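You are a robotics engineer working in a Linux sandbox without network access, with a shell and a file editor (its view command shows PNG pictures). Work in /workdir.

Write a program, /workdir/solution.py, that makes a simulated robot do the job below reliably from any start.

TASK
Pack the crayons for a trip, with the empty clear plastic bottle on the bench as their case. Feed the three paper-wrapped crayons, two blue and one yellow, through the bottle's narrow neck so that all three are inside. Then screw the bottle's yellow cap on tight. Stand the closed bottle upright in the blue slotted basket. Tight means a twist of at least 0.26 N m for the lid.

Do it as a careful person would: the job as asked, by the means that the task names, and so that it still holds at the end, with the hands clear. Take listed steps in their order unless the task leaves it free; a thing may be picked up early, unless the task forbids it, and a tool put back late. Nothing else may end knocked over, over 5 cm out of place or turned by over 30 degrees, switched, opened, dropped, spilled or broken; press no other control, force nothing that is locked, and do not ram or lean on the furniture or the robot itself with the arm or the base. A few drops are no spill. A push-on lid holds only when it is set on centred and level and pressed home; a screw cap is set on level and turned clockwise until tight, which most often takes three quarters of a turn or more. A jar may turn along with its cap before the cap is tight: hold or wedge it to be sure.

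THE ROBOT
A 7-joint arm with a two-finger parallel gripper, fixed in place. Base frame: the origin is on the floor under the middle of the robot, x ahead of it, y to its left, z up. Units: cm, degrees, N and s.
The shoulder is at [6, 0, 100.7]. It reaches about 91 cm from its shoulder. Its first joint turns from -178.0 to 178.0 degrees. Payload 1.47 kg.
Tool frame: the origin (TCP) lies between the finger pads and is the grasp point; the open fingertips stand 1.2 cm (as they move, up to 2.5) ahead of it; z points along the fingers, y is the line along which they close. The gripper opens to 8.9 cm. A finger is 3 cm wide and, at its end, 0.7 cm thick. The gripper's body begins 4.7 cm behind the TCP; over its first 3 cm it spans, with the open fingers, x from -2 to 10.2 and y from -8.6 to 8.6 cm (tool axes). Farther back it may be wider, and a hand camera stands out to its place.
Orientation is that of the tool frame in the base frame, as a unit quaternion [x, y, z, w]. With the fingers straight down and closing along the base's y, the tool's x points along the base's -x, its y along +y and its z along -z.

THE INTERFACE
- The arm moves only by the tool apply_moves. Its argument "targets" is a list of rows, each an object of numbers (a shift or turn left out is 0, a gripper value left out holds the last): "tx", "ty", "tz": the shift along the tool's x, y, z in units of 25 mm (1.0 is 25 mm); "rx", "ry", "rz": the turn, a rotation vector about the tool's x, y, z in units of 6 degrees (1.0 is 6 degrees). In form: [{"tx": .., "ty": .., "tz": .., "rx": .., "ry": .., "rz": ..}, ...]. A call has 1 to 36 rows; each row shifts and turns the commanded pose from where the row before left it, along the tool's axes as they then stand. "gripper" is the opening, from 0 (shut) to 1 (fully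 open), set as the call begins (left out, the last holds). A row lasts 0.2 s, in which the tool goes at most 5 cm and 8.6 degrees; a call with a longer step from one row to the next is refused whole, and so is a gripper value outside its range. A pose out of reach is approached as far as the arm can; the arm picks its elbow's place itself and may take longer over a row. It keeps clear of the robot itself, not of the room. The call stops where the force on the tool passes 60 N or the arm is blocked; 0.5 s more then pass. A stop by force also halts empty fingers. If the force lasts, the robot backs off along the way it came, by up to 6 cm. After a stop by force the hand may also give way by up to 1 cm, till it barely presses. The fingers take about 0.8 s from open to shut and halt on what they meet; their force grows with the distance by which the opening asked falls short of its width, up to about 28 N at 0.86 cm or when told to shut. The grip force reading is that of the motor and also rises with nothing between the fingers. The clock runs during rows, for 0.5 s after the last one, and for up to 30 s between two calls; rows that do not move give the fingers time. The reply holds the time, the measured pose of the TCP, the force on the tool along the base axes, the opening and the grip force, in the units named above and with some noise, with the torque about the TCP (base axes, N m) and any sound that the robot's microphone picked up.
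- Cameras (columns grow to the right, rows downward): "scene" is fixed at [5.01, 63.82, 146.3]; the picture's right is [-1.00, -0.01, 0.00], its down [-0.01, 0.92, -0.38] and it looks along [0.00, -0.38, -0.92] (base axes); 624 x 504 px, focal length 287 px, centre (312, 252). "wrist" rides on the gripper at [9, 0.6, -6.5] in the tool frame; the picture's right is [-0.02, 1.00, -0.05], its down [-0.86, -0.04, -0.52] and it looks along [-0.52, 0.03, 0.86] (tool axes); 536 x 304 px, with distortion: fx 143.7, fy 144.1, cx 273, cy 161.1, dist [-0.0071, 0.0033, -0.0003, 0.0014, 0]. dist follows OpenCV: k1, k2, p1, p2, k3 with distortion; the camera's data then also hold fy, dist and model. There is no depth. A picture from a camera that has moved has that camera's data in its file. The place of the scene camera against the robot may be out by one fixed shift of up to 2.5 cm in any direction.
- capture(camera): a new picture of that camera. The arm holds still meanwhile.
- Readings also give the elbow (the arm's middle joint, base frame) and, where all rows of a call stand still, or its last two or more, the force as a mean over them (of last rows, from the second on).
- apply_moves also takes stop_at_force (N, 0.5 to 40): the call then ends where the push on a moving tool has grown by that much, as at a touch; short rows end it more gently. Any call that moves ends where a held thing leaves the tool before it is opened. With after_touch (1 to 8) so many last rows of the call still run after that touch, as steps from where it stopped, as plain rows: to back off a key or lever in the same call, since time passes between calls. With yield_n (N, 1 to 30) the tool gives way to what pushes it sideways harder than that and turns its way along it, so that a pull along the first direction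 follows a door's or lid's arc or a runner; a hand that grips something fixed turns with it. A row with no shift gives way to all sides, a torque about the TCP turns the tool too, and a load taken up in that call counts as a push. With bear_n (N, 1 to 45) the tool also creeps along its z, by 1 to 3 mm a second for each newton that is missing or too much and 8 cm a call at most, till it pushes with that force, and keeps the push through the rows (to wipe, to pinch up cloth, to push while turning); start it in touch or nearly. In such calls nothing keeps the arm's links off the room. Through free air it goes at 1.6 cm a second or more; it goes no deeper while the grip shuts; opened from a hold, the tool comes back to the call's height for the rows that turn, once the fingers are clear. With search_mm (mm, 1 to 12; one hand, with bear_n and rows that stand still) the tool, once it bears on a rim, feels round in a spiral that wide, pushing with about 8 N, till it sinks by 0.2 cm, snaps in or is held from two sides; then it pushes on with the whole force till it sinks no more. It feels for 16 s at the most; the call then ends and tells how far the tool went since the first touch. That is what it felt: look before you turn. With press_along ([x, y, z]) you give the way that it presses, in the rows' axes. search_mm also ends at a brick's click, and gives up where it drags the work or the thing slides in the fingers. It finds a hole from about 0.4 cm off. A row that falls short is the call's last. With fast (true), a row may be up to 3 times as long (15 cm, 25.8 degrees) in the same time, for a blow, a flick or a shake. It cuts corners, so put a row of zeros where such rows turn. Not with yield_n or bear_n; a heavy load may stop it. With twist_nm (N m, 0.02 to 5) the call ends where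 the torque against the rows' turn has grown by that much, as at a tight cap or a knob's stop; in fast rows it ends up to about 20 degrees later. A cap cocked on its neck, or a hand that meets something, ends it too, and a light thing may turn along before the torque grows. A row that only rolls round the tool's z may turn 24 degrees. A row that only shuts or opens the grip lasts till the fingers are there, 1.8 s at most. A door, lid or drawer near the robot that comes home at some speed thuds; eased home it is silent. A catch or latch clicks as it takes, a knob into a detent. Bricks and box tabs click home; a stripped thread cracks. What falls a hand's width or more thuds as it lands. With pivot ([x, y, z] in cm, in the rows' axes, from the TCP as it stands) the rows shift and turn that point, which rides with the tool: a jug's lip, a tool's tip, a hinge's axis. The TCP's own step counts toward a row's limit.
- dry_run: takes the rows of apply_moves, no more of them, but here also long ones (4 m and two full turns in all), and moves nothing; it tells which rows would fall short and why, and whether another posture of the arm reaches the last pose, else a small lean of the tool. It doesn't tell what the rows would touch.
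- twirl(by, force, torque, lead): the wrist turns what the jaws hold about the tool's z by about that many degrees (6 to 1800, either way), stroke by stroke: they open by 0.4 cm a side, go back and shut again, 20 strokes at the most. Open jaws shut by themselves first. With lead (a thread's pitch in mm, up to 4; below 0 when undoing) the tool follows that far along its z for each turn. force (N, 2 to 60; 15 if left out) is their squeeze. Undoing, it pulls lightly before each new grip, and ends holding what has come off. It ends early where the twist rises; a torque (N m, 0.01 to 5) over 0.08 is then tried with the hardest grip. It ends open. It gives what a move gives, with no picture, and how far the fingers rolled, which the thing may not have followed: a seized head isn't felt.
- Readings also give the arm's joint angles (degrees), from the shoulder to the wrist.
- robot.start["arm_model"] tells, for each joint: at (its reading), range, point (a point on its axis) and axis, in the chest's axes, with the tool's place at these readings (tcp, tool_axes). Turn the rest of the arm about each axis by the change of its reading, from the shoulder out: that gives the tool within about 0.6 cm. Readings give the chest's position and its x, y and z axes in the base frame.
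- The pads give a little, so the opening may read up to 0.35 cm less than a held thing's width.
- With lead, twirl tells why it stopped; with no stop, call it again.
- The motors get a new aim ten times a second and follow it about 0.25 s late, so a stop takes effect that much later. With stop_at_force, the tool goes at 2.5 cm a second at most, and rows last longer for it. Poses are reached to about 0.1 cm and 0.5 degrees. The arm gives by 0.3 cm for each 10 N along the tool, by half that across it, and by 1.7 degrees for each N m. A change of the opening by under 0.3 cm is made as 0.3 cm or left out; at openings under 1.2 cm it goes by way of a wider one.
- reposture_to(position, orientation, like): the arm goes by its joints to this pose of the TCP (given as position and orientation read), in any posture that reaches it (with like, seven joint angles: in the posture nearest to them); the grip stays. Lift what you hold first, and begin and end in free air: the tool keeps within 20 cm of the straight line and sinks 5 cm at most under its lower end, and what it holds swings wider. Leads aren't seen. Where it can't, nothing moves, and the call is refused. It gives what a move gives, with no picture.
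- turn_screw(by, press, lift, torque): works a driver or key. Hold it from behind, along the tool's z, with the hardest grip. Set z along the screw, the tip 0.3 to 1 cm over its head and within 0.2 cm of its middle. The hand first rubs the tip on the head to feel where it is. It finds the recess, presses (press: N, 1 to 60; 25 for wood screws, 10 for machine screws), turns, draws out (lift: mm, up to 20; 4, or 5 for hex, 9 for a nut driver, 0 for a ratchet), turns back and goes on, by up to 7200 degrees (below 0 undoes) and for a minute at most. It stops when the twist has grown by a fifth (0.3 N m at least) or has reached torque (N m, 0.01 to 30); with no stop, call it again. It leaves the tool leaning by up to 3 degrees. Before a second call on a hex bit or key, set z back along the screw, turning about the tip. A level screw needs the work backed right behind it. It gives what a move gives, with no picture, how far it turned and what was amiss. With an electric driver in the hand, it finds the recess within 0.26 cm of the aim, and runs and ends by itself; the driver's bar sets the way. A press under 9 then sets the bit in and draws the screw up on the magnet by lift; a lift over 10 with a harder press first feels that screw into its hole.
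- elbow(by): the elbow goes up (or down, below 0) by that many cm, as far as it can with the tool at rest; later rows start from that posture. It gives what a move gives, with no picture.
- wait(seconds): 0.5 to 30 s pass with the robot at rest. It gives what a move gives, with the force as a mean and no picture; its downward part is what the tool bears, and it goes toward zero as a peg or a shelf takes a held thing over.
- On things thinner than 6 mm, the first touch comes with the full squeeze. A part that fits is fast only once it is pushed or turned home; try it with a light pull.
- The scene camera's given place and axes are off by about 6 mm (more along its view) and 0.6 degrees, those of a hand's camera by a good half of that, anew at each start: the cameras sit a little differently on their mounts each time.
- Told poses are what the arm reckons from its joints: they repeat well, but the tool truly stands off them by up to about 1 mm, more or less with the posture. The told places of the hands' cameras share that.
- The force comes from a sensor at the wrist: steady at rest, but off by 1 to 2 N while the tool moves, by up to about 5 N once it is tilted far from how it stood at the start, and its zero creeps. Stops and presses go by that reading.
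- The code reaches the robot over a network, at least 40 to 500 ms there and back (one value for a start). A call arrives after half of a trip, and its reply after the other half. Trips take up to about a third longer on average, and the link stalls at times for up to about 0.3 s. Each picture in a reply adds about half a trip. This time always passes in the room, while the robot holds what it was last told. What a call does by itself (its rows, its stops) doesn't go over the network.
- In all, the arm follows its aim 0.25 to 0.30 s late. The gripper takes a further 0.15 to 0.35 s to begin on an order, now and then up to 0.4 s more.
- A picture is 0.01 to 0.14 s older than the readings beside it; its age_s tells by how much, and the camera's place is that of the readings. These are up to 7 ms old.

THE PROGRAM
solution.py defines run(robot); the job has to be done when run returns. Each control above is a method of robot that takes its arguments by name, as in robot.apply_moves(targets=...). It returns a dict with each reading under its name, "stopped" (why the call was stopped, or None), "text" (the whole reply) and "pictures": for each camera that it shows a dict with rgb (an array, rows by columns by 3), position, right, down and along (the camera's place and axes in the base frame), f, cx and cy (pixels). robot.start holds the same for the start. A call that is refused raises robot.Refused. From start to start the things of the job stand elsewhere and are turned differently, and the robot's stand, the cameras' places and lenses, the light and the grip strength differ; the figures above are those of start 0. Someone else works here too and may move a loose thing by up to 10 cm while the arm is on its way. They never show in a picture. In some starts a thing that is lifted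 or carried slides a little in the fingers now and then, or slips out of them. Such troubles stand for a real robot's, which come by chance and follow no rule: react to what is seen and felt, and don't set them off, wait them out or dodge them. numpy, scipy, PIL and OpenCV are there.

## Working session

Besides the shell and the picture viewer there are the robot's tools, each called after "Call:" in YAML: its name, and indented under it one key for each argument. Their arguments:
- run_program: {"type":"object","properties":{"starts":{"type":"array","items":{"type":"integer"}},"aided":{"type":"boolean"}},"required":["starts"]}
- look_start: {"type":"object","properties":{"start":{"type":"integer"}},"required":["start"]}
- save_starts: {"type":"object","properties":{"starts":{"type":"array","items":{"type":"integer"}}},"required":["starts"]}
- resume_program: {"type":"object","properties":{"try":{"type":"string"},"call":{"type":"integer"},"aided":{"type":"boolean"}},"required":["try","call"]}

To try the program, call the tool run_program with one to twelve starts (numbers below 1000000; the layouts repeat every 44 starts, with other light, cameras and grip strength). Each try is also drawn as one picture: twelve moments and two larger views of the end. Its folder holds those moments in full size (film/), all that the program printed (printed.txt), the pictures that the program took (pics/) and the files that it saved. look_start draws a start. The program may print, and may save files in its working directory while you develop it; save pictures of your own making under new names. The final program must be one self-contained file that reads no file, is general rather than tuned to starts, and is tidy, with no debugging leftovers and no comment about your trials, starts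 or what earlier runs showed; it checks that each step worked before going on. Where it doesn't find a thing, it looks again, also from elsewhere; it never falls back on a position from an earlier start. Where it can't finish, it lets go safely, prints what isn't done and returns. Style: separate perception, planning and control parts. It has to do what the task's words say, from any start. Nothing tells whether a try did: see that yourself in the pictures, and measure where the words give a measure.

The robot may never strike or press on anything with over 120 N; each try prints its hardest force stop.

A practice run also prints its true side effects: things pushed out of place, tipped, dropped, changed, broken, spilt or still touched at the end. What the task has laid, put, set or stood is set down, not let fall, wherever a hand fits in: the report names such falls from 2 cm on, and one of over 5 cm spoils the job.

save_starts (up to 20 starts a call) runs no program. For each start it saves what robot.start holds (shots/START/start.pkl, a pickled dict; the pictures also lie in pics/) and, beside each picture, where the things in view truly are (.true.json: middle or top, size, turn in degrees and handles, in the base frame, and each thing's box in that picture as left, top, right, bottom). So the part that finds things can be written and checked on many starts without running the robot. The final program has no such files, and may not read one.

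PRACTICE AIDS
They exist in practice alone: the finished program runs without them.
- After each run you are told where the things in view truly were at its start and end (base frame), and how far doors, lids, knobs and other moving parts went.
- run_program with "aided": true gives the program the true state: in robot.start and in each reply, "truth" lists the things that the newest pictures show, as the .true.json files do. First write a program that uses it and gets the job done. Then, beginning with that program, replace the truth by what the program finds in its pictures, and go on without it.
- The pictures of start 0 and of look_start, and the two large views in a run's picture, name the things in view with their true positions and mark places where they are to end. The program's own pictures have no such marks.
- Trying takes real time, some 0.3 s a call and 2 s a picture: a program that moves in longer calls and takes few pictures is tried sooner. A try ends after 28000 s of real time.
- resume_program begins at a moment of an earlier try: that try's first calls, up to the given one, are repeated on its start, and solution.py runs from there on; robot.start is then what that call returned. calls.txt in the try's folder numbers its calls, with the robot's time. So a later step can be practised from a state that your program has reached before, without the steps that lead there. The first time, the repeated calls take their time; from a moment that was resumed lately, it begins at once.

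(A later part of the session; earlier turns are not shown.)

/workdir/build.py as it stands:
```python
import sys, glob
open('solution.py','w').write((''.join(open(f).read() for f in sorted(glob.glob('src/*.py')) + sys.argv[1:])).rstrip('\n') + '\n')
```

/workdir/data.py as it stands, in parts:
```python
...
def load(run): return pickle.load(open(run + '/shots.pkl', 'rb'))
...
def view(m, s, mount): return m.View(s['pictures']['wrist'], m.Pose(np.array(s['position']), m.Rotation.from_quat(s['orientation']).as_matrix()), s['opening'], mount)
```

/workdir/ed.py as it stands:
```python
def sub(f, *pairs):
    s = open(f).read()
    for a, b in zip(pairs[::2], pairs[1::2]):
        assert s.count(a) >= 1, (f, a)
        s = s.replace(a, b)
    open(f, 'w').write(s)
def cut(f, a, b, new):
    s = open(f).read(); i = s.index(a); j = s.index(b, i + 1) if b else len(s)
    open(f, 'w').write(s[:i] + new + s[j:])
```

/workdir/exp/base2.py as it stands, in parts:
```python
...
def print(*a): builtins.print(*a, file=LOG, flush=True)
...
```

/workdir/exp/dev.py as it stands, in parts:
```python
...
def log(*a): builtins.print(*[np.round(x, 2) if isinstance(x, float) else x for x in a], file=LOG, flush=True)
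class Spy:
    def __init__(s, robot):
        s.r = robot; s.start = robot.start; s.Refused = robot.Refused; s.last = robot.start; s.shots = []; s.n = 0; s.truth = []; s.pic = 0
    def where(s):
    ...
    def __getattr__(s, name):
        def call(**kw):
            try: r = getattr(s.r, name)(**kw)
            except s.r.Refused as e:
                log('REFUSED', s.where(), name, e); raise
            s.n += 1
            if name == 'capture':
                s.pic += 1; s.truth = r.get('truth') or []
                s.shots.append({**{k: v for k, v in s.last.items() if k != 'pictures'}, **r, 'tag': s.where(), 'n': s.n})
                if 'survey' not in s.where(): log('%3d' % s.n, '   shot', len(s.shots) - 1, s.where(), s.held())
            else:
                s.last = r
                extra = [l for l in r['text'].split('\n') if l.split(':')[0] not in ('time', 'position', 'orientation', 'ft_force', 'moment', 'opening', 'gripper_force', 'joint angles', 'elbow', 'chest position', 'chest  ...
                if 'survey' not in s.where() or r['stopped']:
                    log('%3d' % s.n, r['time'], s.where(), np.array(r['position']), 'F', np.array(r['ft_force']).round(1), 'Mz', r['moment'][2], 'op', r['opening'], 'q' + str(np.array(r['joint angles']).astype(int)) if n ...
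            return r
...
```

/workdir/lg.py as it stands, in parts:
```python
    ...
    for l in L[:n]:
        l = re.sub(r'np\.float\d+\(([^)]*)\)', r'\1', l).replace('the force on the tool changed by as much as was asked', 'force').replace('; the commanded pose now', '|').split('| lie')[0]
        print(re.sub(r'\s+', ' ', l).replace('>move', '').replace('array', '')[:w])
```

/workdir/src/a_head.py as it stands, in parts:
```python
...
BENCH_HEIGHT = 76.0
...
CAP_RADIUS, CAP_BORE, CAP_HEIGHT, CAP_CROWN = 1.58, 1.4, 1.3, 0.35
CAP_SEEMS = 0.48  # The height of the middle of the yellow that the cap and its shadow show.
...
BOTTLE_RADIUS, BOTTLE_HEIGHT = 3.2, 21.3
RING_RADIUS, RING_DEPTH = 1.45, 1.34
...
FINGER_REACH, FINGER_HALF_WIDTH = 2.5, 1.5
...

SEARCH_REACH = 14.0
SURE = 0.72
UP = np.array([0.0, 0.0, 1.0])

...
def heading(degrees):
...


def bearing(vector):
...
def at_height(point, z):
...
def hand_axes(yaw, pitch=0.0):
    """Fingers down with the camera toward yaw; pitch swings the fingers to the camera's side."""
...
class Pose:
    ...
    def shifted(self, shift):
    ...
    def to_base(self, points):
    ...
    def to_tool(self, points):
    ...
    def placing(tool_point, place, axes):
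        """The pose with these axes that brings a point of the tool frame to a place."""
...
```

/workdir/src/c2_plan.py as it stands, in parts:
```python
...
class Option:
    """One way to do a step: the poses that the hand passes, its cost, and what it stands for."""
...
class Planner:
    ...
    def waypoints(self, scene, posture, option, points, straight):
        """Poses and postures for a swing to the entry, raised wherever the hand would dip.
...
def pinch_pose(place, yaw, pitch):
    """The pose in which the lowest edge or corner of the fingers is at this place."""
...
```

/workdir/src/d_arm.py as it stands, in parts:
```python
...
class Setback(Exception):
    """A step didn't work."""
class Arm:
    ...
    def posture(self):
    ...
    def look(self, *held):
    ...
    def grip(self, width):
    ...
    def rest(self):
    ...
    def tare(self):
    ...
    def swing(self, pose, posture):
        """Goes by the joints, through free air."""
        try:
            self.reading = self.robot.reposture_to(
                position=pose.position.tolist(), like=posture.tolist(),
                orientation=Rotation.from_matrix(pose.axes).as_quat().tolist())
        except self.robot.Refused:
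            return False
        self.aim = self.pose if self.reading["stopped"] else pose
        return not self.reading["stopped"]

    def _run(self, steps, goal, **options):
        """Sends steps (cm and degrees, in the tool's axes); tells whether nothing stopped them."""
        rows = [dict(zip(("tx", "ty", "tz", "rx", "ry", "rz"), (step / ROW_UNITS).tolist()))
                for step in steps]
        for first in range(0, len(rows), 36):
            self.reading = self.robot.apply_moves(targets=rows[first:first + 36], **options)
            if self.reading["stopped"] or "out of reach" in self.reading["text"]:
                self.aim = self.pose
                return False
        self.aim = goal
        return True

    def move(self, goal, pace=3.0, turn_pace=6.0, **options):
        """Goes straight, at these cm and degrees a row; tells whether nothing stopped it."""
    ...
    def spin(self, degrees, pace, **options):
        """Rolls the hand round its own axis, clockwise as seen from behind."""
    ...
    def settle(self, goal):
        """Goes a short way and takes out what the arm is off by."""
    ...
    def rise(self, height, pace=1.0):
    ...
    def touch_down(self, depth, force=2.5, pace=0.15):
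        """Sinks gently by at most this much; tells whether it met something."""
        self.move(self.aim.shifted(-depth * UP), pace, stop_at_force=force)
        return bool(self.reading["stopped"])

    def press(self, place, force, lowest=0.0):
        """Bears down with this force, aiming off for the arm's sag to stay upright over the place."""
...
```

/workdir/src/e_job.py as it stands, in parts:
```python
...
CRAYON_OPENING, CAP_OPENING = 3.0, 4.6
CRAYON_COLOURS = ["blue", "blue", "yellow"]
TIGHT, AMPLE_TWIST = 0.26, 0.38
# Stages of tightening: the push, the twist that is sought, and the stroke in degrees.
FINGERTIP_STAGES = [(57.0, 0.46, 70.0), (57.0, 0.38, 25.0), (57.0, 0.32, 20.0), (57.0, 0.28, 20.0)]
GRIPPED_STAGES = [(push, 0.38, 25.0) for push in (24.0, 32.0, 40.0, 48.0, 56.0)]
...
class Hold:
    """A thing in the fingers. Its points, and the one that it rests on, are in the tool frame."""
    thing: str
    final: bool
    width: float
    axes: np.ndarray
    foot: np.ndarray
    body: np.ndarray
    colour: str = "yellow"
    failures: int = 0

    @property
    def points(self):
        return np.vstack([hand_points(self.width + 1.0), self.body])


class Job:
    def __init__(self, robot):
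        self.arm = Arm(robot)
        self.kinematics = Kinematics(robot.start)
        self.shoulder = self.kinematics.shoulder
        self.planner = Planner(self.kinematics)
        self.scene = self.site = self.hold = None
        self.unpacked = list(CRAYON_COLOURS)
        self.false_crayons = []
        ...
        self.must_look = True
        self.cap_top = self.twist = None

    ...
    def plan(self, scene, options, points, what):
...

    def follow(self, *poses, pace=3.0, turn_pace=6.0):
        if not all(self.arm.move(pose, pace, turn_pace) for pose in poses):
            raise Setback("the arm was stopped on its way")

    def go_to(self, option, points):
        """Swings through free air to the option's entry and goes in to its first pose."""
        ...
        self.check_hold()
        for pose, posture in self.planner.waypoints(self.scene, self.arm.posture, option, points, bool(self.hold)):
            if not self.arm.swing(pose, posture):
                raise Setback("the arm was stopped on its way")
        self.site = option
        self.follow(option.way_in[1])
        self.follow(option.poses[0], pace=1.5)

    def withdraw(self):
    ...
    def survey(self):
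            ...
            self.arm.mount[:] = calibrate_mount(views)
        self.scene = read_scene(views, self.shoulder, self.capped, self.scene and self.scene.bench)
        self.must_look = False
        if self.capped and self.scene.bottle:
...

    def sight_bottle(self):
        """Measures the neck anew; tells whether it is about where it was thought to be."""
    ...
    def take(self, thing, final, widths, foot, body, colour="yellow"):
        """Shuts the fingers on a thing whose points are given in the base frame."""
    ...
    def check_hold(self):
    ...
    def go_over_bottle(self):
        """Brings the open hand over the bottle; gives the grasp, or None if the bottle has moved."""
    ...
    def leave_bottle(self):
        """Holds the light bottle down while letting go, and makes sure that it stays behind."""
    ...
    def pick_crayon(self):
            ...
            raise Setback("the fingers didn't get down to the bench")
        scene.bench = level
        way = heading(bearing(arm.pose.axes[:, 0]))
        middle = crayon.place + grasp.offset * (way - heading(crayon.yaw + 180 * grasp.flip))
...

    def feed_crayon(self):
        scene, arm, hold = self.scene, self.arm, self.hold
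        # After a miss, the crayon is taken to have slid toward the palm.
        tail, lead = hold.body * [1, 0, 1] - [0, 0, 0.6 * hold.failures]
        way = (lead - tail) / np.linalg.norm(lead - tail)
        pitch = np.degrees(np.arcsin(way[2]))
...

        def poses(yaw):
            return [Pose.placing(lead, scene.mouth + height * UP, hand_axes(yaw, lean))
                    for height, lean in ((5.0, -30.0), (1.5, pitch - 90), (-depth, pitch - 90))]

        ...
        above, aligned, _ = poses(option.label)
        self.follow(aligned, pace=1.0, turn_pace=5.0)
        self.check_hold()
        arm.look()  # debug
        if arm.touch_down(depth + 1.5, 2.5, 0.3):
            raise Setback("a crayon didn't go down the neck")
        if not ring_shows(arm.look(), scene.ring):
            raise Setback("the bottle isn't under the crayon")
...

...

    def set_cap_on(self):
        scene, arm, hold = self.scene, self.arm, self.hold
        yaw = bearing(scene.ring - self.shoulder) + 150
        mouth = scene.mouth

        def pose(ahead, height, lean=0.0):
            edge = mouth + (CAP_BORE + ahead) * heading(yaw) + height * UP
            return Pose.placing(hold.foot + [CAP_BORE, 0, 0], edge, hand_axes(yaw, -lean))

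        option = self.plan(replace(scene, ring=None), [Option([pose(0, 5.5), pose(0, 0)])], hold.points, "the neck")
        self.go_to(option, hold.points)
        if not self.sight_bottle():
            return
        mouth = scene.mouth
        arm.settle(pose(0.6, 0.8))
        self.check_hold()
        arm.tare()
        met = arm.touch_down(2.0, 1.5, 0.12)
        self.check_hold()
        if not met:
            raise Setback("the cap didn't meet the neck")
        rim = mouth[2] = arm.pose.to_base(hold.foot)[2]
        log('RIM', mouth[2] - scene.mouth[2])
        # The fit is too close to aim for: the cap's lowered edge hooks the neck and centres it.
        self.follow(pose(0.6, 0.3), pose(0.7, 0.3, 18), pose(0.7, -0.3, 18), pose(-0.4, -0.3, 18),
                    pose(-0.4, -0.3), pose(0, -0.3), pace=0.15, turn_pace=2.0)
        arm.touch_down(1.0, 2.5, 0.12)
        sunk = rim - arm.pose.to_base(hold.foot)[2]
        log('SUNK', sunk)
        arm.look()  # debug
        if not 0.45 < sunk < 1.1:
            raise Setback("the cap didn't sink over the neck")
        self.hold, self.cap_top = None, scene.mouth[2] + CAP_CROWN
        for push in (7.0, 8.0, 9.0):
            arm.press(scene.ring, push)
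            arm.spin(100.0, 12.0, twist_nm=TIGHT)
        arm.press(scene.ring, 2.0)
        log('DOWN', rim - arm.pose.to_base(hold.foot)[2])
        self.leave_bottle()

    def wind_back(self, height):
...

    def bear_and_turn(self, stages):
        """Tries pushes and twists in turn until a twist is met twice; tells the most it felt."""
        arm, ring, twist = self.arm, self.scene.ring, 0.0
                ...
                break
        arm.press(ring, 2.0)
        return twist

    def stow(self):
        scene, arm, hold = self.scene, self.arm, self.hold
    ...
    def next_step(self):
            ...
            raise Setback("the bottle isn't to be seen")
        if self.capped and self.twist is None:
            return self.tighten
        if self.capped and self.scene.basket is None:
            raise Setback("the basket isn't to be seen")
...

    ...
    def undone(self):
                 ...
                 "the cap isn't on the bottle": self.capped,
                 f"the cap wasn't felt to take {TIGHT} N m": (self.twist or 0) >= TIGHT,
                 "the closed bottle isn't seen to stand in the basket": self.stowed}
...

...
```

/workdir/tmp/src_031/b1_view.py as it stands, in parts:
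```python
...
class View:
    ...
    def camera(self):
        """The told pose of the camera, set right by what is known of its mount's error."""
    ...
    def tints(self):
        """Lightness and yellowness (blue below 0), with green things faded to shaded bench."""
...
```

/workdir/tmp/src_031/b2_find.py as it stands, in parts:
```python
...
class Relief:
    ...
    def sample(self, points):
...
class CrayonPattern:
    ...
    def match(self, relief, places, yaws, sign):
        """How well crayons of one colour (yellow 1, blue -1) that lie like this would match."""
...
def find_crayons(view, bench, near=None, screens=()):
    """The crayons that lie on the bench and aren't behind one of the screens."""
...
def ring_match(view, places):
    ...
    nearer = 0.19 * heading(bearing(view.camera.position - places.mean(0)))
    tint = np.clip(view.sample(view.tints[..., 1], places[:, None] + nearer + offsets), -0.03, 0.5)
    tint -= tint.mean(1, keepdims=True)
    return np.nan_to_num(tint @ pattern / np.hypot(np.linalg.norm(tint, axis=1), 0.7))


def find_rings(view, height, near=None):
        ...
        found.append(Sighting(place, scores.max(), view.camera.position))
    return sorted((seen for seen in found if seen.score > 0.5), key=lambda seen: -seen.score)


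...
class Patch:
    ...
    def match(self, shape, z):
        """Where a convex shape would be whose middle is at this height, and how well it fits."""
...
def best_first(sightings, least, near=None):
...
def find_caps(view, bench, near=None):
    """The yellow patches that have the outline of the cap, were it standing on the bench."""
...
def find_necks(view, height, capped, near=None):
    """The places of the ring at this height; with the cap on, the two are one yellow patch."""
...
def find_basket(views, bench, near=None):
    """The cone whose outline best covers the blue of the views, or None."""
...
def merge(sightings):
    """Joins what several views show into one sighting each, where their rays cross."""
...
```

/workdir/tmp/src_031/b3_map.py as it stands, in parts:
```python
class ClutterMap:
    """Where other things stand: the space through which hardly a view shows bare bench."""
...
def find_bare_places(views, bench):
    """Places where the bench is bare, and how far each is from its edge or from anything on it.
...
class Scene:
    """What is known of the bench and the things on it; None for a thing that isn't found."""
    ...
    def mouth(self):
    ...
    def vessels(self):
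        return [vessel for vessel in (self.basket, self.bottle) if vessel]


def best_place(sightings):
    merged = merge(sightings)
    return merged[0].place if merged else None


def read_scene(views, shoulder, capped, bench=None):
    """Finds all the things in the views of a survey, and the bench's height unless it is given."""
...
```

View /workdir/tmp/m.png

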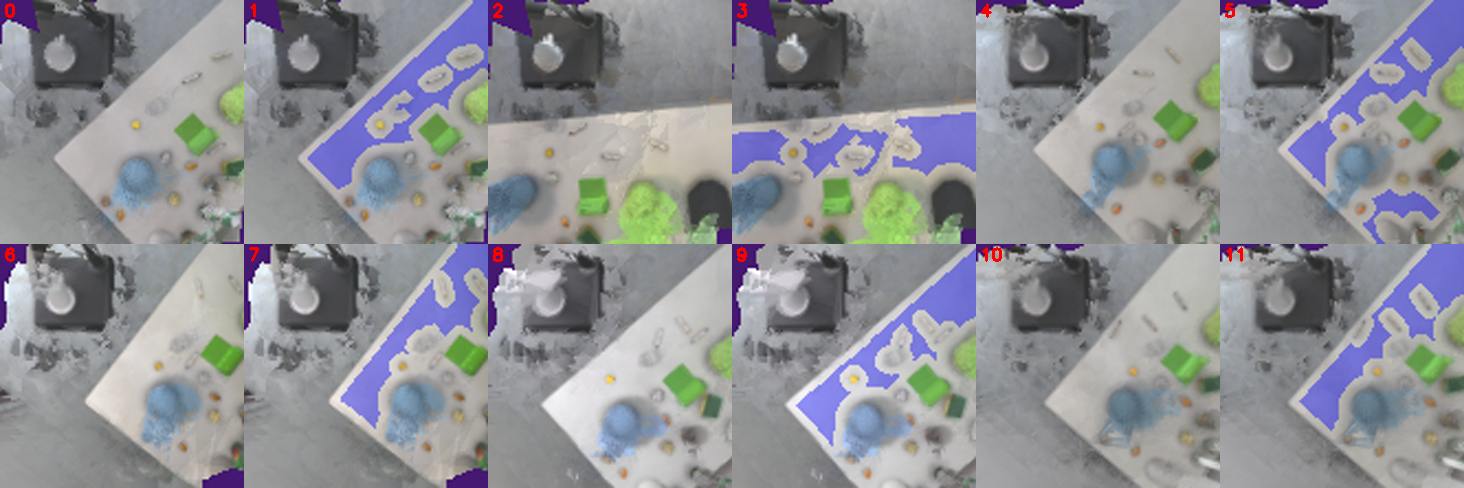

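```bash
cd /workdir && cat > slides.py <<'E'
import sys, glob, re, numpy as np
for r in [r for a in sys.argv[1:] for r in sorted(glob.glob('runs/'+a+'_*'))]:
    out=[]; p0=None
    for l in open(r+'/log.txt'):
        if 'left the tool' in l: out.append('LEFT')
        m=re.search(r'shot \d+ (\S+).*?HELD (\w+) \[(.*?)\] tilt (\d+)',l)
        if not m: continue
        p=np.array(m[3].split(),float)
        if 'take' in m[1]: p0=p; out.append(None)
        elif p0 is not None and re.search('feed_crayon|set_cap_on>sight|stow>look',m[1]) and out[-1]!='LEFT':
            d=p-p0; out[-1]='%s(%.1f %.1f t%s)'%(m[2][0],d[0],d[2],m[4])
    print(r[5:],*[o for o in out if o])
E
python3 slides.py 027 030 031 035 058
```

```text
027_start0 LEFT LEFT LEFT c(-0.0 -0.1 t90) c(-0.0 -0.1 t91) c(0.0 -0.1 t91) l(-0.1 0.1 t0) LEFT LEFT l(-0.0 -0.0 t0)
027_start22 LEFT LEFT c(-0.1 0.1 t92) LEFT c(-0.0 0.1 t91) c(-0.0 -0.0 t90)
030_start0
031_start0 c(-0.1 -0.1 t90) c(-0.0 -0.1 t90) c(0.1 0.0 t90) l(0.0 -0.0 t0) l(0.1 0.0 t1)
031_start1 c(0.0 -0.0 t89)
031_start3 LEFT c(-0.1 -0.0 t90) LEFT c(-0.1 -0.0 t90) c(0.1 0.0 t90) l(0.0 -0.5 t0) l(-0.0 0.0 t0)
031_start4 c(-0.1 -0.0 t90) c(-0.0 0.2 t92) c(-0.1 0.0 t91) l(-0.1 -2.8 t2)
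031_start6 c(0.0 -0.1 t90) LEFT c(0.0 -0.2 t92) c(0.0 0.2 t93) l(0.1 0.0 t0) l(-0.0 -0.1 t0)
031_start7 c(-0.0 -0.1 t90) c(0.1 -0.0 t90) c(0.1 0.0 t90) l(0.1 0.0 t0) l(-0.0 0.0 t0)
035_start1 c(-0.0 -0.0 t90) c(-0.0 -0.0 t90) c(0.1 -0.1 t90) l(0.0 0.0 t0) l(-0.0 -0.0 t0)
035_start4 LEFT c(-0.2 0.0 t90) c(-0.1 0.1 t90) c(-0.1 0.1 t90) l(0.0 -0.4 t1)
058_start1014 c(0.1 -0.1 t90) c(0.0 0.0 t90) c(-0.0 0.1 t90) l(0.1 0.1 t0) l(0.0 0.0 t0)
058_start1017 c(0.0 -0.1 t90) c(0.0 0.0 t90) c(-0.0 -0.0 t90)
058_start1024 c(-0.1 -0.1 t90) c(0.0 -0.1 t90) c(0.0 0.0 t90) l(0.0 0.1 t0) l(0.0 0.0 t1)
058_start1042 c(0.2 -0.1 t90) c(0.1 0.1 t57) LEFT c(0.2 -0.1 t90) c(0.2 -0.1 t90) l(0.1 -1.2 t1)
058_start1048 c(-0.2 -0.0 t90) c(-0.1 0.1 t90) c(0.0 0.1 t90) l(0.0 0.1 t1) l(-0.0 -0.0 t0)
058_start4 c(-0.2 0.0 t90) c(-0.1 0.1 t90) c(0.0 0.2 t90) l(0.0 -0.2 t1) l(-0.0 -0.0 t0)
```

```bash
cd /workdir && grep -H "left the tool" runs/0{20,27,30,31,35,58}_*/log.txt | sed 's/runs.//; s/.log.txt//' | cut -c1-150; grep -h "HELD lid" runs/031_start{3,4}/log.txt runs/035_start4/log.txt runs/058_start4/log.txt | cut -c1-120 | head -24; python3 lg.py 058_start1042 "^(25[6-9]|26[0-9]|27[0-8]) " 46 120
```

```text
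020_start39: 52 80.8 set_cap_on>go_to>swing [ 35.78  40.45 107.42] F [-0.4  1.   0.2] Mz 0.0 op 0.0 q[  39    4   15   93   -1   81 -110] heard: thud 
027_start0: 53 70.2 go_to>withdraw>move [ 14.33  63.3  102.75] F [ 0.6 -1.2  0.1] Mz 0.11 op 0.0  stopped in row 7: the held thing left the tool; the 
027_start0:111 144.0 feed_crayon>go_to>swing [ 25.48  52.06 110.86] F [ 0.5 -0.4 -0.1] Mz -0.01 op 0.0 q[ 78  25  -3  59 -11 102  85] heard: thud, thu
027_start0:SETBACK the arm was stopped on its way | the held thing left the tool; the commanded pose is now the measured one
027_start0:322 474.2 tighten>press>move [44.11 25.96 96.51] F [-0.1 -0.8  6.5] Mz 0.01 op 6.05  stopped in row 4: the held thing left the tool; the co
027_start0:PRESS False [ 6.2  -0.01] stopped in row 4: the held thing left the tool; the commanded pose is now the measured one
027_start22: 53 63.3 go_to>withdraw>move [ 4.13 51.85 92.08] F [ 0.1  0.  -0.2] Mz -0.01 op 0.0  stopped in row 4: the held thing left the tool; the c
027_start22:109 126.7 go_to>withdraw>move [10.52 51.3  83.04] F [ 0.3 -0.3  0.1] Mz 0.0 op 0.0  stopped in row 6: the held thing left the tool; the co
027_start22:187 228.5 go_to>withdraw>move [ 11.83  49.99 109.05] F [-0.2  0.3  0.3] Mz 0.01 op 0.0  heard: thud | stopped in row 9: the held thing lef
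031_start3: 51 67.2 go_to>withdraw>move [10.48 60.45 96.41] F [ 0.2  0.6 -0.8] Mz 0.04 op 0.0  stopped in row 5: the held thing left the tool; the com
031_start3:130 174.6 go_to>withdraw>move [ 23.42  52.6  100.86] F [-0.1  0.1 -0.3] Mz -0.01 op 0.0  stopped in row 6: the held thing left the tool; th
031_start6: 75 94.2 go_to>withdraw>move [46.25 53.18 91.86] F [0.1 0.1 0.4] Mz -0.01 op 0.0  stopped in row 3: the held thing left the tool; the comma
035_start4: 50 59.9 go_to>withdraw>move [ 15.01  51.07 104.54] F [ 0.5 -0.1  1.5] Mz 0.03 op 0.0  heard: thud | stopped in row 8: the held thing left 
058_start1042:162 228.5 lay_down>touch_down>move [ 7.08 57.27 84.53] F [-0.2  0.3  0. ] Mz 0.01 op 0.0  stopped in row 7: the held thing left the tool
228    shot 82 pick_cap>take>look  HELD lid [-0.93 -0.03  2.37] tilt 0
245    shot 85 pick_cap>take>look  HELD lid [ 0.05 -0.02  2.07] tilt 0
251    shot 86 set_cap_on>sight_bottle>look  HELD lid [ 0.05 -0.09  1.56] tilt 0
335    shot 89 pick_bottle>take>look  HELD lid [0.15 0.06 0.88] tilt 0
339    shot 90 stow>look  HELD lid [0.09 0.   0.87] tilt 14
343    shot 91 stow>look  HELD lid [0.12 0.09 0.91] tilt 0
347    shot 92 stow>sight_bottle>look  HELD lid [0.19 0.01 3.96] tilt 0
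204    shot 65 pick_cap>take>look  HELD lid [ 0.05 -0.06  2.01] tilt 0
209    shot 66 set_cap_on>sight_bottle>look  HELD lid [-0.03  0.09  1.72] tilt 1
222    shot 67 look  HELD lid [-0.    0.08  1.55] tilt 1
268    shot 87 set_cap_on>sight_bottle>look  HELD lid [0.02 0.1  1.02] tilt 0
274    shot 88 look  HELD lid [0.   0.03 0.94] tilt 0
320    shot 108 set_cap_on>sight_bottle>look  HELD lid [-0.08  0.1  -0.76] tilt 2
326    shot 109 look  HELD lid [-0.1   0.1  -0.74] tilt 2
367    shot 129 look  HELD lid [-0.33 -0.13 -3.49] tilt 34
406    shot 149 look  HELD lid [-0.49 -0.14 -3.42] tilt 34
445    shot 169 look  HELD lid [-0.44 -0.08 -3.41] tilt 34
484    shot 189 look  HELD lid [-0.37 -0.21 -3.46] tilt 34
523    shot 209 look  HELD lid [-0.48 -0.03 -3.36] tilt 34
562    shot 229 look  HELD lid [-0.49 -0.02 -3.42] tilt 33
223    shot 79 pick_cap>take>look  HELD lid [-0.01 -0.03  2.08] tilt 0
228    shot 80 set_cap_on>sight_bottle>look  HELD lid [0.   0.05 1.64] tilt 1
318    shot 81 pick_bottle>reach_neck>sight_bottle>look  HELD lid [ 0.07 -1.39  2.58] tilt 7
319    shot 82 look  HELD lid [ 0.07 -1.39  2.58] tilt 7
== 058_start1042 23
256 359.3 pick_cap>settle [36.64 44.53 79.6 ] F [-0.1 0.1 -0.3] Mz 0.01 op 4.55
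257 361.3 pick_cap>touch_down [36.63 44.54 78.02] F [-0.1 0. -0.5] Mz 0.0 op 4.61
258 363.1 pick_cap>take>grip [36.63 44.53 78.01] F [-0.2 0. -0.5] Mz 0.0 op 3.11
259 shot 86 pick_cap>take>look HELD lid [-0.04 -0.01 2.11] tilt 0
260 365.1 go_to>withdraw [36.58 44.47 82.01] F [-0.4 -0.1 -0.1] Mz 0.01 op 3.11
261 366.4 go_to>withdraw [34.45 46.75 81.99] F [-0.5 0.1 -0.7] Mz 0.0 op 3.11
262 369.0 go_to>withdraw [ 34.52 46.63 107.63] F [-0.3 -0.1 -1.1] Mz 0.0 op 3.11
263 372.8 set_cap_on>go_to>swing [ 19.24 45.62 107.78] F [-0.3 0. -0.4] Mz 0.0 op 3.11 q[ 61 0 12 99 0 80 -150]
264 373.8 follow><genexpr> [ 19.27 45.65 104.91] F [-0.5 -0.3 -0.5] Mz 0.0 op 3.11
265 shot 87 set_cap_on>sight_bottle>look HELD lid [-0.05 0.01 1.61] tilt 0
266 375.8 set_cap_on>settle [ 18.96 45.08 100.16] F [-0.2 0.1 -0.5] Mz 0.0 op 3.11
267 376.7 set_cap_on>settle [ 18.93 45.2 100.18] F [-0.2 -0.1 -0.7] Mz 0.0 op 3.11
268 377.8 set_cap_on>tare>rest [ 18.93 45.19 100.18] F [-0.3 0.2 -0.3] Mz 0.0 op 3.11
269 379.1 set_cap_on>tare>rest [ 18.93 45.19 100.18] F [-0.3 -0.1 -0.3] Mz 0.0 op 3.11
270 382.7 set_cap_on>touch_down [18.97 45.16 98.67] F [-0.6 -0.1 0.2] Mz 0.0 op 3.11 stopped in row 15: force
271 383.9 follow><genexpr> [18.97 45.13 98.94] F [-0.5 -0.1 -0.2] Mz 0.0 op 3.11
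272 386.4 follow><genexpr> [18.22 44.38 99.26] F [-0.3 0. -0.6] Mz -0.01 op 3.11
273 387.9 follow><genexpr> [18.22 44.42 98.64] F [-0.3 -0.1 0. ] Mz 0.0 op 3.11
274 390.2 follow><genexpr> [18.93 45.16 98.62] F [-0.7 0. -0.3] Mz -0.02 op 3.11
275 392.7 follow><genexpr> [19.71 45.74 98.39] F [-0.7 0.1 -0.4] Mz 0.0 op 3.11
276 393.9 follow><genexpr> [19.36 45.51 98.37] F [-0.4 0.1 -0.3] Mz 0.0 op 3.11
277 396.4 set_cap_on>touch_down [19.35 45.53 97.37] F [-0.4 0.1 -0.6] Mz 0.01 op 3.11
278 shot 88 set_cap_on>look HELD lid [-0.02 -0.05 0.77] tilt 0 REL 351
```

```bash
cd /workdir
python3 - <<'E'
from ed import *
f='src/b3_map.py'
cut(f, 'def read_scene(', None, '''def read_scene(views, shoulder, capped, bench=None, near=None):
    """Finds all the things in the views of a survey, and the bench's height unless it is given.

    The bottle is sought near the given place, if there is one.
    """
    if bench is None:
        caps = merge(seen for view in views for seen in find_caps(view, BENCH_HEIGHT))
        bench = caps[0].place[2] - CAP_SEEMS if caps and caps[0].score > SURE else BENCH_HEIGHT
    ring_height = bench + BOTTLE_HEIGHT - RING_DEPTH
    ring = best_place(seen for view in views for seen in find_necks(view, ring_height, capped, near))
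    if ring is not None:
        ring[2] -= np.clip(ring[2] - ring_height, -HEIGHT_ERROR, HEIGHT_ERROR)
    cap = None if capped else best_place(seen for view in views for seen in find_caps(view, bench))
    scene = Scene(bench, find_bare_places(views, bench), find_basket(views, bench), ring, cap)
    scene.clutter = ClutterMap(views, bench, shoulder, scene.vessels)
    scene.crayons = merge(seen for view in views if view.camera.position[2] < bench + 48
                          for seen in find_crayons(view, bench, screens=scene.vessels))[:6]
    return scene


''')
sub(f, '''        return [vessel for vessel in (self.basket, self.bottle) if vessel]
''', '''        return [vessel for vessel in (self.basket, self.bottle) if vessel]

    def set_bench(self, level):
        """Takes the bench's height as it was felt; what stands on it follows."""
        self.ring[2] += level - self.bench
        self.bare[:, 2] = self.bench = level
''')
sub('src/a_head.py', 'SEARCH_REACH = 14.0\n', 'SEARCH_REACH = 14.0\nHEIGHT_ERROR = 0.6  # How far a height from crossing rays may be off.\n')
sub('src/b2_find.py', '''    tint = np.clip(view.sample(view.tints[..., 1], places[:, None] + nearer + offsets), -0.03, 0.5)
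''', '''    tint = view.sample(view.tints[..., 1], places[:, None] + nearer + offsets)
    tint = np.clip(np.nan_to_num(tint), -0.03, 0.5)
''', 'return np.nan_to_num(tint @ pattern / np.hypot(np.linalg.norm(tint, axis=1), 0.7))', 'return tint @ pattern / np.hypot(np.linalg.norm(tint, axis=1), 0.7)',
'    return sorted((seen for seen in found if seen.score > 0.5), key=lambda seen: -seen.score)\n', '    return best_first(found, 0.5, near)\n')
f='src/e_job.py'
sub(f, '''        self.scene = read_scene(views, self.shoulder, self.capped, self.scene and self.scene.bench)
''', '''        elif self.scene.bottle:
            self.last_ring = self.scene.ring
        self.scene = read_scene(views, self.shoulder, self.capped, self.scene and self.scene.bench, self.last_ring)
''', 'self.scene = self.site = self.hold = None', 'self.scene = self.site = self.hold = self.last_ring = None',
'''        for pose, posture in self.planner.waypoints(self.scene, self.arm.posture, option, points, bool(self.hold)):
            if not self.arm.swing(pose, posture):
                raise Setback("the arm was stopped on its way")
        self.site = option
        self.follow(option.way_in[1])
        self.follow(option.poses[0], pace=1.5)
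''', '''        for pose, posture in self.planner.waypoints(self.scene, self.arm.posture, option, points, bool(self.hold)):
            if not self.arm.swing(pose, posture) and (self.arm.stopped or pose is option.way_in[0]):
                raise Setback("the arm was stopped on its way")
        self.site = option
        self.follow(option.way_in[1], option.poses[0], pace=1.5, stop_at_force=10.0)
''', '''    def follow(self, *poses, pace=3.0, turn_pace=6.0):
        if not all(self.arm.move(pose, pace, turn_pace) for pose in poses):
''', '''    def follow(self, *poses, **options):
        if not all(self.arm.move(pose, **options) for pose in poses):
''', '''        # After a miss, the crayon is taken to have slid toward the palm.
        tail, lead = hold.body * [1, 0, 1] - [0, 0, 0.6 * hold.failures]
''', '''        tail, lead = hold.body * [1, 0, 1]
''', '((5.0, -30.0),', '((5.0, -18.0),',
'''        self.follow(aligned, pace=1.0, turn_pace=5.0)
        self.check_hold()
        arm.look()  # debug
        if arm.touch_down(depth + 1.5, 2.5, 0.3):
            raise Setback("a crayon didn't go down the neck")
''', '''        for aside in (0.0, 0.6, -0.6):
            self.follow(aligned, aligned.shifted(aside * heading(option.label)), pace=1.0, turn_pace=5.0)
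            self.check_hold()
            arm.look()  # debug
            if not arm.touch_down(depth + 1.5, 2.5, 0.3):
                break
            log('NOTE rim hit', aside)
        else:
            raise Setback("a crayon didn't go down the neck")
''', '        scene.bench = level\n', '        scene.set_bench(level)\n',
'self.cap_top = self.twist = None', 'self.cap_top, self.twists = None, []',
'TIGHT, AMPLE_TWIST = 0.26, 0.38', 'TIGHT, AMPLE_TWIST = 0.26, 0.32',
'''        if self.capped and self.twist is None:
            return self.tighten
''', '''        ways = (self.tighten_by_top, self.tighten_by_top, self.tighten_by_side)[len(self.twists):]
        if self.capped and self.twist < AMPLE_TWIST and ways:
            return ways[0]
''', '(self.twist or 0) >= TIGHT', 'self.twist >= TIGHT',
'''    @property
    def stowed(self):''', '''    @property
    def twist(self):
        return max(self.twists, default=0.0)

    @property
    def stowed(self):''')
cut(f, '    def set_cap_on(self):', '    def bear_and_turn(', '''    def set_cap_on(self):
        """Sets the cap over the neck and runs it down its thread."""
        scene, arm, hold = self.scene, self.arm, self.hold
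        yaw = bearing(scene.ring - self.shoulder) + 150

        def pose(ahead, height, lean=0.0):
            edge = scene.mouth + (CAP_BORE + ahead) * heading(yaw) + height * UP
            return Pose.placing(hold.foot + [CAP_BORE, 0, 0], edge, hand_axes(yaw, -lean))

        option = self.plan(replace(scene, ring=None), [Option([pose(0, 5.5), pose(0, 0)])], hold.points, "the neck")
        self.go_to(option, hold.points)
        if not self.sight_bottle():
            return
        arm.settle(pose(0.6, 0.8))
        self.check_hold()
        arm.tare()
        met = arm.touch_down(2.2, 1.5, 0.12)
        self.check_hold()
        if not met:
            raise Setback("the cap didn't meet the neck")
        log('RIM', arm.pose.to_base(hold.foot)[2] - scene.mouth[2])
        hold.foot[2] = arm.pose.to_tool(scene.mouth)[2]
        # The fit is too close to aim for: the cap's lowered edge hooks the neck and centres it.
        self.follow(pose(0.6, 0.3), pose(0.7, 0.3, 18), pose(0.7, -0.3, 18), pose(-0.4, -0.3, 18),
                    pose(-0.4, -0.3), pose(0, -0.3), pace=0.15, turn_pace=2.0)
        met = arm.touch_down(1.8, 2.5, 0.12)
        self.check_hold()
        sunk = scene.mouth[2] - arm.pose.to_base(hold.foot)[2]
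        log('SUNK', sunk)
        arm.look()  # debug
        if not met or sunk < 0.45:
            raise Setback("the cap didn't sink over the neck")
        self.hold, self.cap_top = None, scene.mouth[2] + CAP_CROWN
        for push in (7.0, 8.0, 9.0):
            arm.press(scene.ring, push)
            arm.spin(100.0, 12.0, twist_nm=TIGHT)
        arm.press(scene.ring, 2.0)
        log('DOWN', scene.mouth[2] - arm.pose.to_base(hold.foot)[2])
        self.leave_bottle()

    def wind_back(self, height):
        """Readies the wrist for a long turn, with the fingertips this far above the cap's top."""
        arm, top = self.arm, at_height(self.scene.ring, self.cap_top)
        arm.spin(-(arm.posture[6] + 150), 22.0)
        arm.settle(pinch_pose(top + height * UP, bearing(top - self.shoulder) + 150, 0.0))
        arm.tare()

    def pinch_cap(self):
        """Takes hold of the cap where it is on the bottle, over nearly all its height."""
        self.arm.grip(CAP_OPENING)
        self.wind_back(0.5)
        if self.arm.touch_down(CAP_HEIGHT + 0.3, pace=0.3):
            raise Setback("the fingers caught on the cap")
        foot = at_height(self.scene.ring, self.cap_top - CAP_HEIGHT)
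        self.take("cap", True, (2.8, 3.6), foot, [foot])

    def tighten_by_top(self):
        """Turns the cap with shut fingertips that bear down, so the bench holds the bottle back."""
        arm = self.arm
        if self.go_over_bottle() is None:
            return
        arm.grip(0.0)
        self.wind_back(1.4)
        if not arm.touch_down(2.0):
            raise Setback("the fingers didn't meet the cap")
        log('TOP', arm.pose.position[2] - FINGER_REACH - self.cap_top)
        self.cap_top = arm.pose.position[2] - FINGER_REACH
        on_thread = self.cap_top - self.scene.mouth[2] < CAP_HEIGHT - 0.45
        if on_thread:
            self.bear_and_turn(FINGERTIP_STAGES)
        arm.rise(1.0, 0.3)
        if not on_thread:
            log('NOTE cap on the rim')
            self.pinch_cap()
            self.cap_top = None

    def tighten_by_side(self):
        """Fingers that slip on the cap's top may do better round its side."""
        if self.go_over_bottle():
            self.pinch_cap()
            self.hold = None
            self.bear_and_turn(GRIPPED_STAGES)
            self.leave_bottle()

''')
sub(f, '''        arm.press(ring, 2.0)
        return twist
''', '''        arm.press(ring, 2.0)
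        self.twists.append(twist)
        log('TIGHT', twist)
''', 'until a twist is met twice; tells the most it felt."""', 'until a twist is met twice; notes the most it felt."""')
f='src/d_arm.py'
sub(f, '''    @property
    def dropped(self):
        return "left the tool" in (self.reading["stopped"] or "")

    @property
    def twisted(self):
        return "torque" in (self.reading["stopped"] or "")
''', '''    @property
    def stopped(self):
        return self.reading["stopped"] or ""

    @property
    def dropped(self):
        return "left the tool" in self.stopped

    @property
    def twisted(self):
        return "torque" in self.stopped
''', '''        except self.robot.Refused:
            return False
        self.aim = self.pose if self.reading["stopped"] else pose
        return not self.reading["stopped"]
''', '''        except self.robot.Refused:
            self.rest()
            return False
        self.aim = self.pose if self.stopped else pose
        return not self.stopped
''', 'if self.reading["stopped"] or "out of', 'if self.stopped or "out of', 'return bool(self.reading["stopped"])', 'return bool(self.stopped)')
E
python3 build.py exp/dev.py && python3 -c "import solution" ; rm -f log.txt
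```

```text
(no output)
```

Call:
run_program:
  starts: [1017,1042,1020,1021,1022,1023,1025,1026]
  aided: true

```text
start 1017: the program ran to its end; ended at 504 s after 279 calls; force stops 0; side effects: none; picture: runs/059_start1017/film.png
truly, at the start (base frame, cm): crayon middle [39.6, 13.9, 76.8], turned -60.0 degrees; bottle top [37.7, 2.1, 76.8], turned -95.0 degrees; crayon middle [47.4, 50.8, 76.8], turned 66.0 degrees; crayon middle [52.3, 28.7, 76.8], turned -97.0 degrees; water bottle middle [37.7, 2.1, 87.1], turned -95.0 degrees; green basket's bag middle [70.7, 43.1, 90.3]; green basket's bag drawstring middle [71.4, 43.7, 90.6]; lid middle [50.3, 1.1, 77.1], turned 53.0 degrees
truly, at the end (base frame, cm): crayon middle [68.0, -11.9, 81.1], turned 72.0 degrees; crayon middle [67.0, -11.7, 81.1], turned 78.0 degrees; water bottle middle [67.6, -11.9, 87.5], turned 32.0 degrees; blue waste basket top [67.3, -11.7, 76.8], turned -9.0 degrees; lid middle [67.6, -11.9, 97.8], turned 40.0 degrees; waste basket middle [67.3, -11.7, 87.0], turned -9.0 degrees; paper ball middle [61.6, 2.6, 78.6], turned -112.0 degrees; orange peel middle [79.1, -21.8, 77.1], turned 170.0 degrees; paper ball middle [74.5, -29.4, 78.5], turned -53.0 degrees
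truly, parts that move: spray bottle trigger turns from 0 (shut) to 20 (open) degrees: -0 at the start, -0 to -0 on the way, -0 at the end
Done; the cap took a twist of at least 0.32 N m.

start 1042: the program ran to its end; ended at 609 s after 386 calls; force stops 0; side effects: none; picture: runs/059_start1042/film.png
truly, at the start (base frame, cm): crayon middle [34.4, 59.6, 75.6], turned -36.0 degrees; bottle top [27.4, 52.7, 75.6], turned -178.0 degrees; crayon middle [1.9, 63.2, 75.6], turned 12.0 degrees; water bottle middle [27.4, 52.7, 85.9], turned -178.0 degrees
truly, at the end (base frame, cm): crayon middle [52.1, 47.1, 80.3], turned 126.0 degrees; bottle top [52.7, 46.8, 76.0], turned 87.0 degrees; crayon middle [52.1, 45.9, 80.2], turned -40.0 degrees; crayon middle [53.1, 47.0, 80.1], turned 112.0 degrees; water bottle middle [52.7, 46.8, 86.3], turned 87.0 degrees; blue waste basket top [52.3, 46.5, 75.6], turned 37.0 degrees; lid middle [52.7, 46.8, 96.6], turned 164.0 degrees; waste basket middle [52.3, 46.5, 85.8], turned 37.0 degrees; paper ball middle [68.8, 39.1, 77.3], turned 67.0 degrees; paper ball middle [42.2, 64.9, 77.4], turned 2.0 degrees; orange peel middle [50.8, 70.2, 75.9], turned 67.0 degrees
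Done; the cap took a twist of at least 0.46 N m.

start 1020: the program ran to its end; ended at 545 s after 276 calls; force stops 0; side effects: none; picture: runs/059_start1020/film.png
truly, at the start (base frame, cm): crayon middle [37.4, 61.0, 75.5], turned 144.0 degrees; bottle top [40.1, 18.7, 75.5], turned -78.0 degrees; crayon middle [37.3, 36.2, 75.5], turned 133.0 degrees; crayon middle [57.1, 33.3, 75.5], turned 76.0 degrees; water bottle middle [40.1, 18.7, 85.7], turned -78.0 degrees; waste basket middle [65.1, -5.0, 85.6], turned 1.0 degrees; lid middle [50.2, 4.0, 75.7], turned -45.0 degrees
truly, at the end (base frame, cm): crayon middle [65.4, -6.2, 79.8], turned -166.0 degrees; bottle top [65.4, -5.3, 75.9], turned 3.0 degrees; crayon middle [65.6, -4.7, 79.9], turned -11.0 degrees; crayon middle [64.6, -6.4, 80.1], turned -42.0 degrees; water bottle middle [65.4, -5.3, 86.1], turned 3.0 degrees; blue waste basket top [65.1, -5.0, 75.5], turned 1.0 degrees; lid middle [65.4, -5.3, 96.5], turned -85.0 degrees; waste basket middle [65.1, -5.0, 85.6], turned 1.0 degrees
Done; the cap took a twist of at least 0.32 N m.

start 1021: the program ran to its end; ended at 598 s after 348 calls; force stops 0; side effects: none; picture: runs/059_start1021/film.png
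truly, at the start (base frame, cm): crayon middle [19.8, 33.7, 75.8], turned 57.0 degrees; bottle top [33.2, 41.0, 75.8], turned 166.0 degrees; crayon middle [16.8, 56.4, 75.8], turned -33.0 degrees; crayon middle [31.3, 32.5, 75.8], turned 128.0 degrees; water bottle middle [33.2, 41.0, 86.1], turned 166.0 degrees; blue waste basket top [54.4, 28.8, 75.8], turned 29.0 degrees; lid middle [38.7, 28.5, 76.1], turned 30.0 degrees; paper ball middle [41.9, 39.5, 77.7], turned -33.0 degrees; waste basket middle [54.4, 28.8, 85.9], turned 29.0 degrees
truly, at the end (base frame, cm): crayon middle [55.0, 28.3, 80.1], turned 27.0 degrees; crayon middle [55.5, 29.0, 80.2], turned 93.0 degrees; water bottle middle [54.6, 28.8, 86.5], turned -17.0 degrees; lid middle [54.6, 28.8, 96.8], turned 53.0 degrees; waste basket middle [54.4, 28.8, 85.9], turned 29.0 degrees
truly, parts that move: spray bottle trigger turns from 0 (shut) to 20 (open) degrees: -0 at the start, -0 to -0 on the way, -0 at the end
Done; the cap took a twist of at least 0.32 N m.

start 1022: the program ran to its end; ended at 892 s after 454 calls; force stops 0; side effects: none; picture: runs/059_start1022/film.png
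truly, at the start (base frame, cm): crayon middle [14.8, 48.0, 75.5], turned -4.0 degrees; bottle top [20.4, 58.4, 75.5], turned -129.0 degrees; crayon middle [6.8, 68.1, 75.5], turned 159.0 degrees; crayon middle [28.0, 47.9, 75.5], turned -30.0 degrees; water bottle middle [20.4, 58.4, 85.7], turned -129.0 degrees
truly, at the end (base frame, cm): crayon middle [57.2, 33.2, 79.8], turned 17.0 degrees; bottle top [57.3, 32.7, 75.9], turned -90.0 degrees; crayon middle [56.1, 33.5, 80.4], turned 155.0 degrees; crayon middle [57.0, 31.6, 80.1], turned 173.0 degrees; water bottle middle [57.3, 32.7, 86.1], turned -90.0 degrees; blue waste basket top [57.0, 32.7, 75.5], turned 54.0 degrees; lid middle [57.3, 32.7, 96.5], turned -90.0 degrees; waste basket middle [57.0, 32.7, 85.6], turned 54.0 degrees; paper ball middle [70.7, 26.5, 77.3], turned 61.0 degrees; paper ball middle [47.4, 47.7, 77.2], turned -5.0 degrees
Done; the cap took a twist of at least 0.28 N m.

start 1023: the program ran to its end; ended at 552 s after 293 calls; force stops 0; side effects: none; picture: runs/059_start1023/film.png
truly, at the start (base frame, cm): crayon middle [21.8, 32.9, 75.8], turned -97.0 degrees; bottle top [34.9, 48.8, 75.8], turned 55.0 degrees; crayon middle [19.8, 61.3, 75.8], turned -174.0 degrees; crayon middle [28.7, 37.0, 75.8], turned -147.0 degrees; water bottle middle [34.9, 48.8, 86.1], turned 55.0 degrees; blue waste basket top [55.5, 31.1, 75.8], turned 24.0 degrees; waste basket middle [55.5, 31.1, 85.9], turned 24.0 degrees; lid middle [40.1, 31.1, 76.1], turned 14.0 degrees
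truly, at the end (base frame, cm): crayon middle [56.3, 31.7, 80.5], turned -178.0 degrees; bottle top [55.8, 31.2, 76.2], turned -129.0 degrees; crayon middle [55.5, 30.7, 80.1], turned 167.0 degrees; water bottle middle [55.8, 31.2, 86.5], turned -129.0 degrees; blue waste basket top [55.5, 31.1, 75.8], turned 24.0 degrees; lid middle [55.8, 31.2, 96.8], turned -12.0 degrees; waste basket middle [55.5, 31.1, 85.9], turned 24.0 degrees
Done; the cap took a twist of at least 0.38 N m.

start 1025: the program ran to its end; ended at 421 s after 268 calls; force stops 0; side effects: none; picture: runs/059_start1025/film.png
truly, at the start (base frame, cm): crayon middle [15.6, 38.8, 77.4], turned 111.0 degrees; crayon middle [7.4, 49.3, 77.4], turned -4.0 degrees; crayon middle [29.7, 56.4, 77.4], turned 25.0 degrees; water bottle middle [28.3, 35.0, 87.6], turned -129.0 degrees; waste basket middle [55.1, 30.0, 87.5], turned 34.0 degrees
truly, at the end (base frame, cm): crayon middle [56.1, 30.2, 81.9], turned -71.0 degrees; crayon middle [55.4, 28.9, 82.3], turned -79.0 degrees; crayon middle [55.2, 30.6, 81.7], turned -174.0 degrees; water bottle middle [55.3, 30.2, 88.0], turned 158.0 degrees; blue waste basket top [55.1, 30.0, 77.4], turned 34.0 degrees; lid middle [55.3, 30.2, 98.4], turned -125.0 degrees; waste basket middle [55.1, 30.0, 87.5], turned 34.0 degrees
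truly, parts that move: spray bottle trigger turns from 0 (shut) to 20 (open) degrees: -0 at the start, -0 to -0 on the way, -0 at the end
Done; the cap took a twist of at least 0.46 N m.

start 1026: the program ran to its end; ended at 493 s after 324 calls; force stops 0; side effects: none; picture: runs/059_start1026/film.png
truly, at the start (base frame, cm): crayon middle [21.2, 39.1, 75.6], turned 89.0 degrees; crayon middle [0.3, 54.6, 75.6], turned 3.0 degrees; crayon middle [8.2, 59.1, 75.6], turned -53.0 degrees; water bottle middle [17.5, 46.9, 85.8], turned -60.0 degrees; blue waste basket top [54.8, 30.7, 75.5], turned 45.0 degrees; waste basket middle [54.8, 30.7, 85.7], turned 45.0 degrees; lid middle [37.0, 37.4, 75.8], turned 40.0 degrees
truly, at the end (base frame, cm): crayon middle [55.8, 30.9, 79.9], turned -92.0 degrees; bottle top [55.0, 31.0, 76.0], turned -139.0 degrees; crayon middle [55.4, 31.7, 80.0], turned -30.0 degrees; water bottle middle [55.0, 31.0, 86.2], turned -139.0 degrees; lid middle [55.0, 31.0, 96.6], turned 172.0 degrees; waste basket middle [54.8, 30.7, 85.7], turned 45.0 degrees
Done; the cap took a twist of at least 0.46 N m.
```

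```bash
cd /workdir; cat > sm.py <<'E'
"""sm.py RUN : one-glance summary"""
import sys, glob, re
for r in sorted(glob.glob('runs/' + sys.argv[1] + ('' if 'start' in sys.argv[1] else '_*')), key=lambda s: int(s.split('start')[1])):
    T = open(r + '/log.txt').read(); L = T.split('\n')
    rel = [int(x) for x in re.findall(r'REL (\d+)', T)]
    print('==', r[5:], *[l for l in L if re.match('RIM|SUNK|TOP|TIGHT|END', l)][:9], 'travel', rel and (rel[0] - rel[-1]) % 360)
    last, k, n = None, 0, 0
    for l in L:
        m = re.match(r'\s*(\d+) ', l); k = m[1] if m else k
        if re.match(r'SETBACK|REFUSED|Trace|\w*Error|NOTE', l) and l[:40] != last and n < 9:
            print('  ', k, l.replace('the force on the tool changed by as much as was asked', 'force').split('; the commanded')[0][:130]); last = l[:40]; n += 1
E
python3 sm.py 059
```

```text
== 059_start1017 RIM -0.07 SUNK 0.65 TOP -0.07 TIGHT 0.32 END [] True 0.32 True 0 travel 269
== 059_start1020 RIM -0.01 SUNK 0.62 TOP -0.08 TIGHT 0.32 END [] True 0.32 True 0 travel 269
== 059_start1021 RIM 0.02 SUNK 0.63 TOP -0.04 TIGHT 0.32 END [] True 0.32 True 1 travel 270
   46 SETBACK a crayon isn't where it was | None
== 059_start1022 RIM -0.01 SUNK 0.67 TOP -0.04 TIGHT 0.28 TOP -0.01 TIGHT 0.28 TIGHT 0.18 END [] True 0.28 True 1 travel 271
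   51 SETBACK the crayon slipped | None
== 059_start1023 RIM 0.0 SUNK 0.68 TOP -0.1 TIGHT 0.38 END [] True 0.38 True 0 travel 270
== 059_start1025 RIM -0.16 SUNK 0.62 TOP -0.05 TIGHT 0.46 END [] True 0.46 True 0 travel 270
== 059_start1026 RIM -0.04 SUNK 0.63 TOP -0.01 TIGHT 0.46 END [] True 0.46 True 1 travel 270
   52 SETBACK the crayon slipped | None
== 059_start1042 RIM -0.0 SUNK 0.64 TOP -0.05 TIGHT 0.46 END [] True 0.46 True 2 travel 270
   75 SETBACK the crayon slipped | None
   120 SETBACK a crayon isn't where it was | None
   121 NOTE cramped a crayon 62.9 8.76
```

```bash
cd /workdir && python3 - <<'E'
from ed import *
sub('exp/dev.py', "                s.shots.append(", """                for B in [t for t in s.truth if t['name'] == 'water bottle']:
                    k = sum(t['name'] == 'crayon' and np.linalg.norm(np.subtract(t['centre'], B['centre']) * [1, 1, 0.25]) < 3.4 and t['tilt'] > 20 for t in s.truth)
                    if k > s.inside: s.inside = k; log('INSIDE', k)
                s.shots.append(""", "s.pic = 0", "s.pic = 0; s.inside = 0")
sub('sm.py', "'travel',", "re.findall('INSIDE (.)', T)[-1:], 'travel',")
E
python3 - <<'E'
from data import *
for r in sorted(glob.glob('runs/05[89]_*')):
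    k=0
    for s in load(r):
        T=s.get('truth') or []
        for B in [t for t in T if t['name']=='water bottle']:
            k=max(k,sum(t['name']=='crayon' and np.linalg.norm(np.subtract(t['centre'],B['centre'])*[1,1,.25])<3.4 and t['tilt']>20 for t in T))
    print(r[5:],k,end='; ')
E
python3 build.py exp/dev.py; df -h . | tail -1
```

```text
058_start1014 3; 058_start1017 2; 058_start1024 3; 058_start1042 3; 058_start1048 3; 058_start4 3; 059_start1017 3; 059_start1020 3; 059_start1021 3; 059_start1022 3; 059_start1023 3; 059_start1025 3; 059_start1026 3; 059_start1042 3; /dev/vda        252G  5.4G   76G   7% /
```

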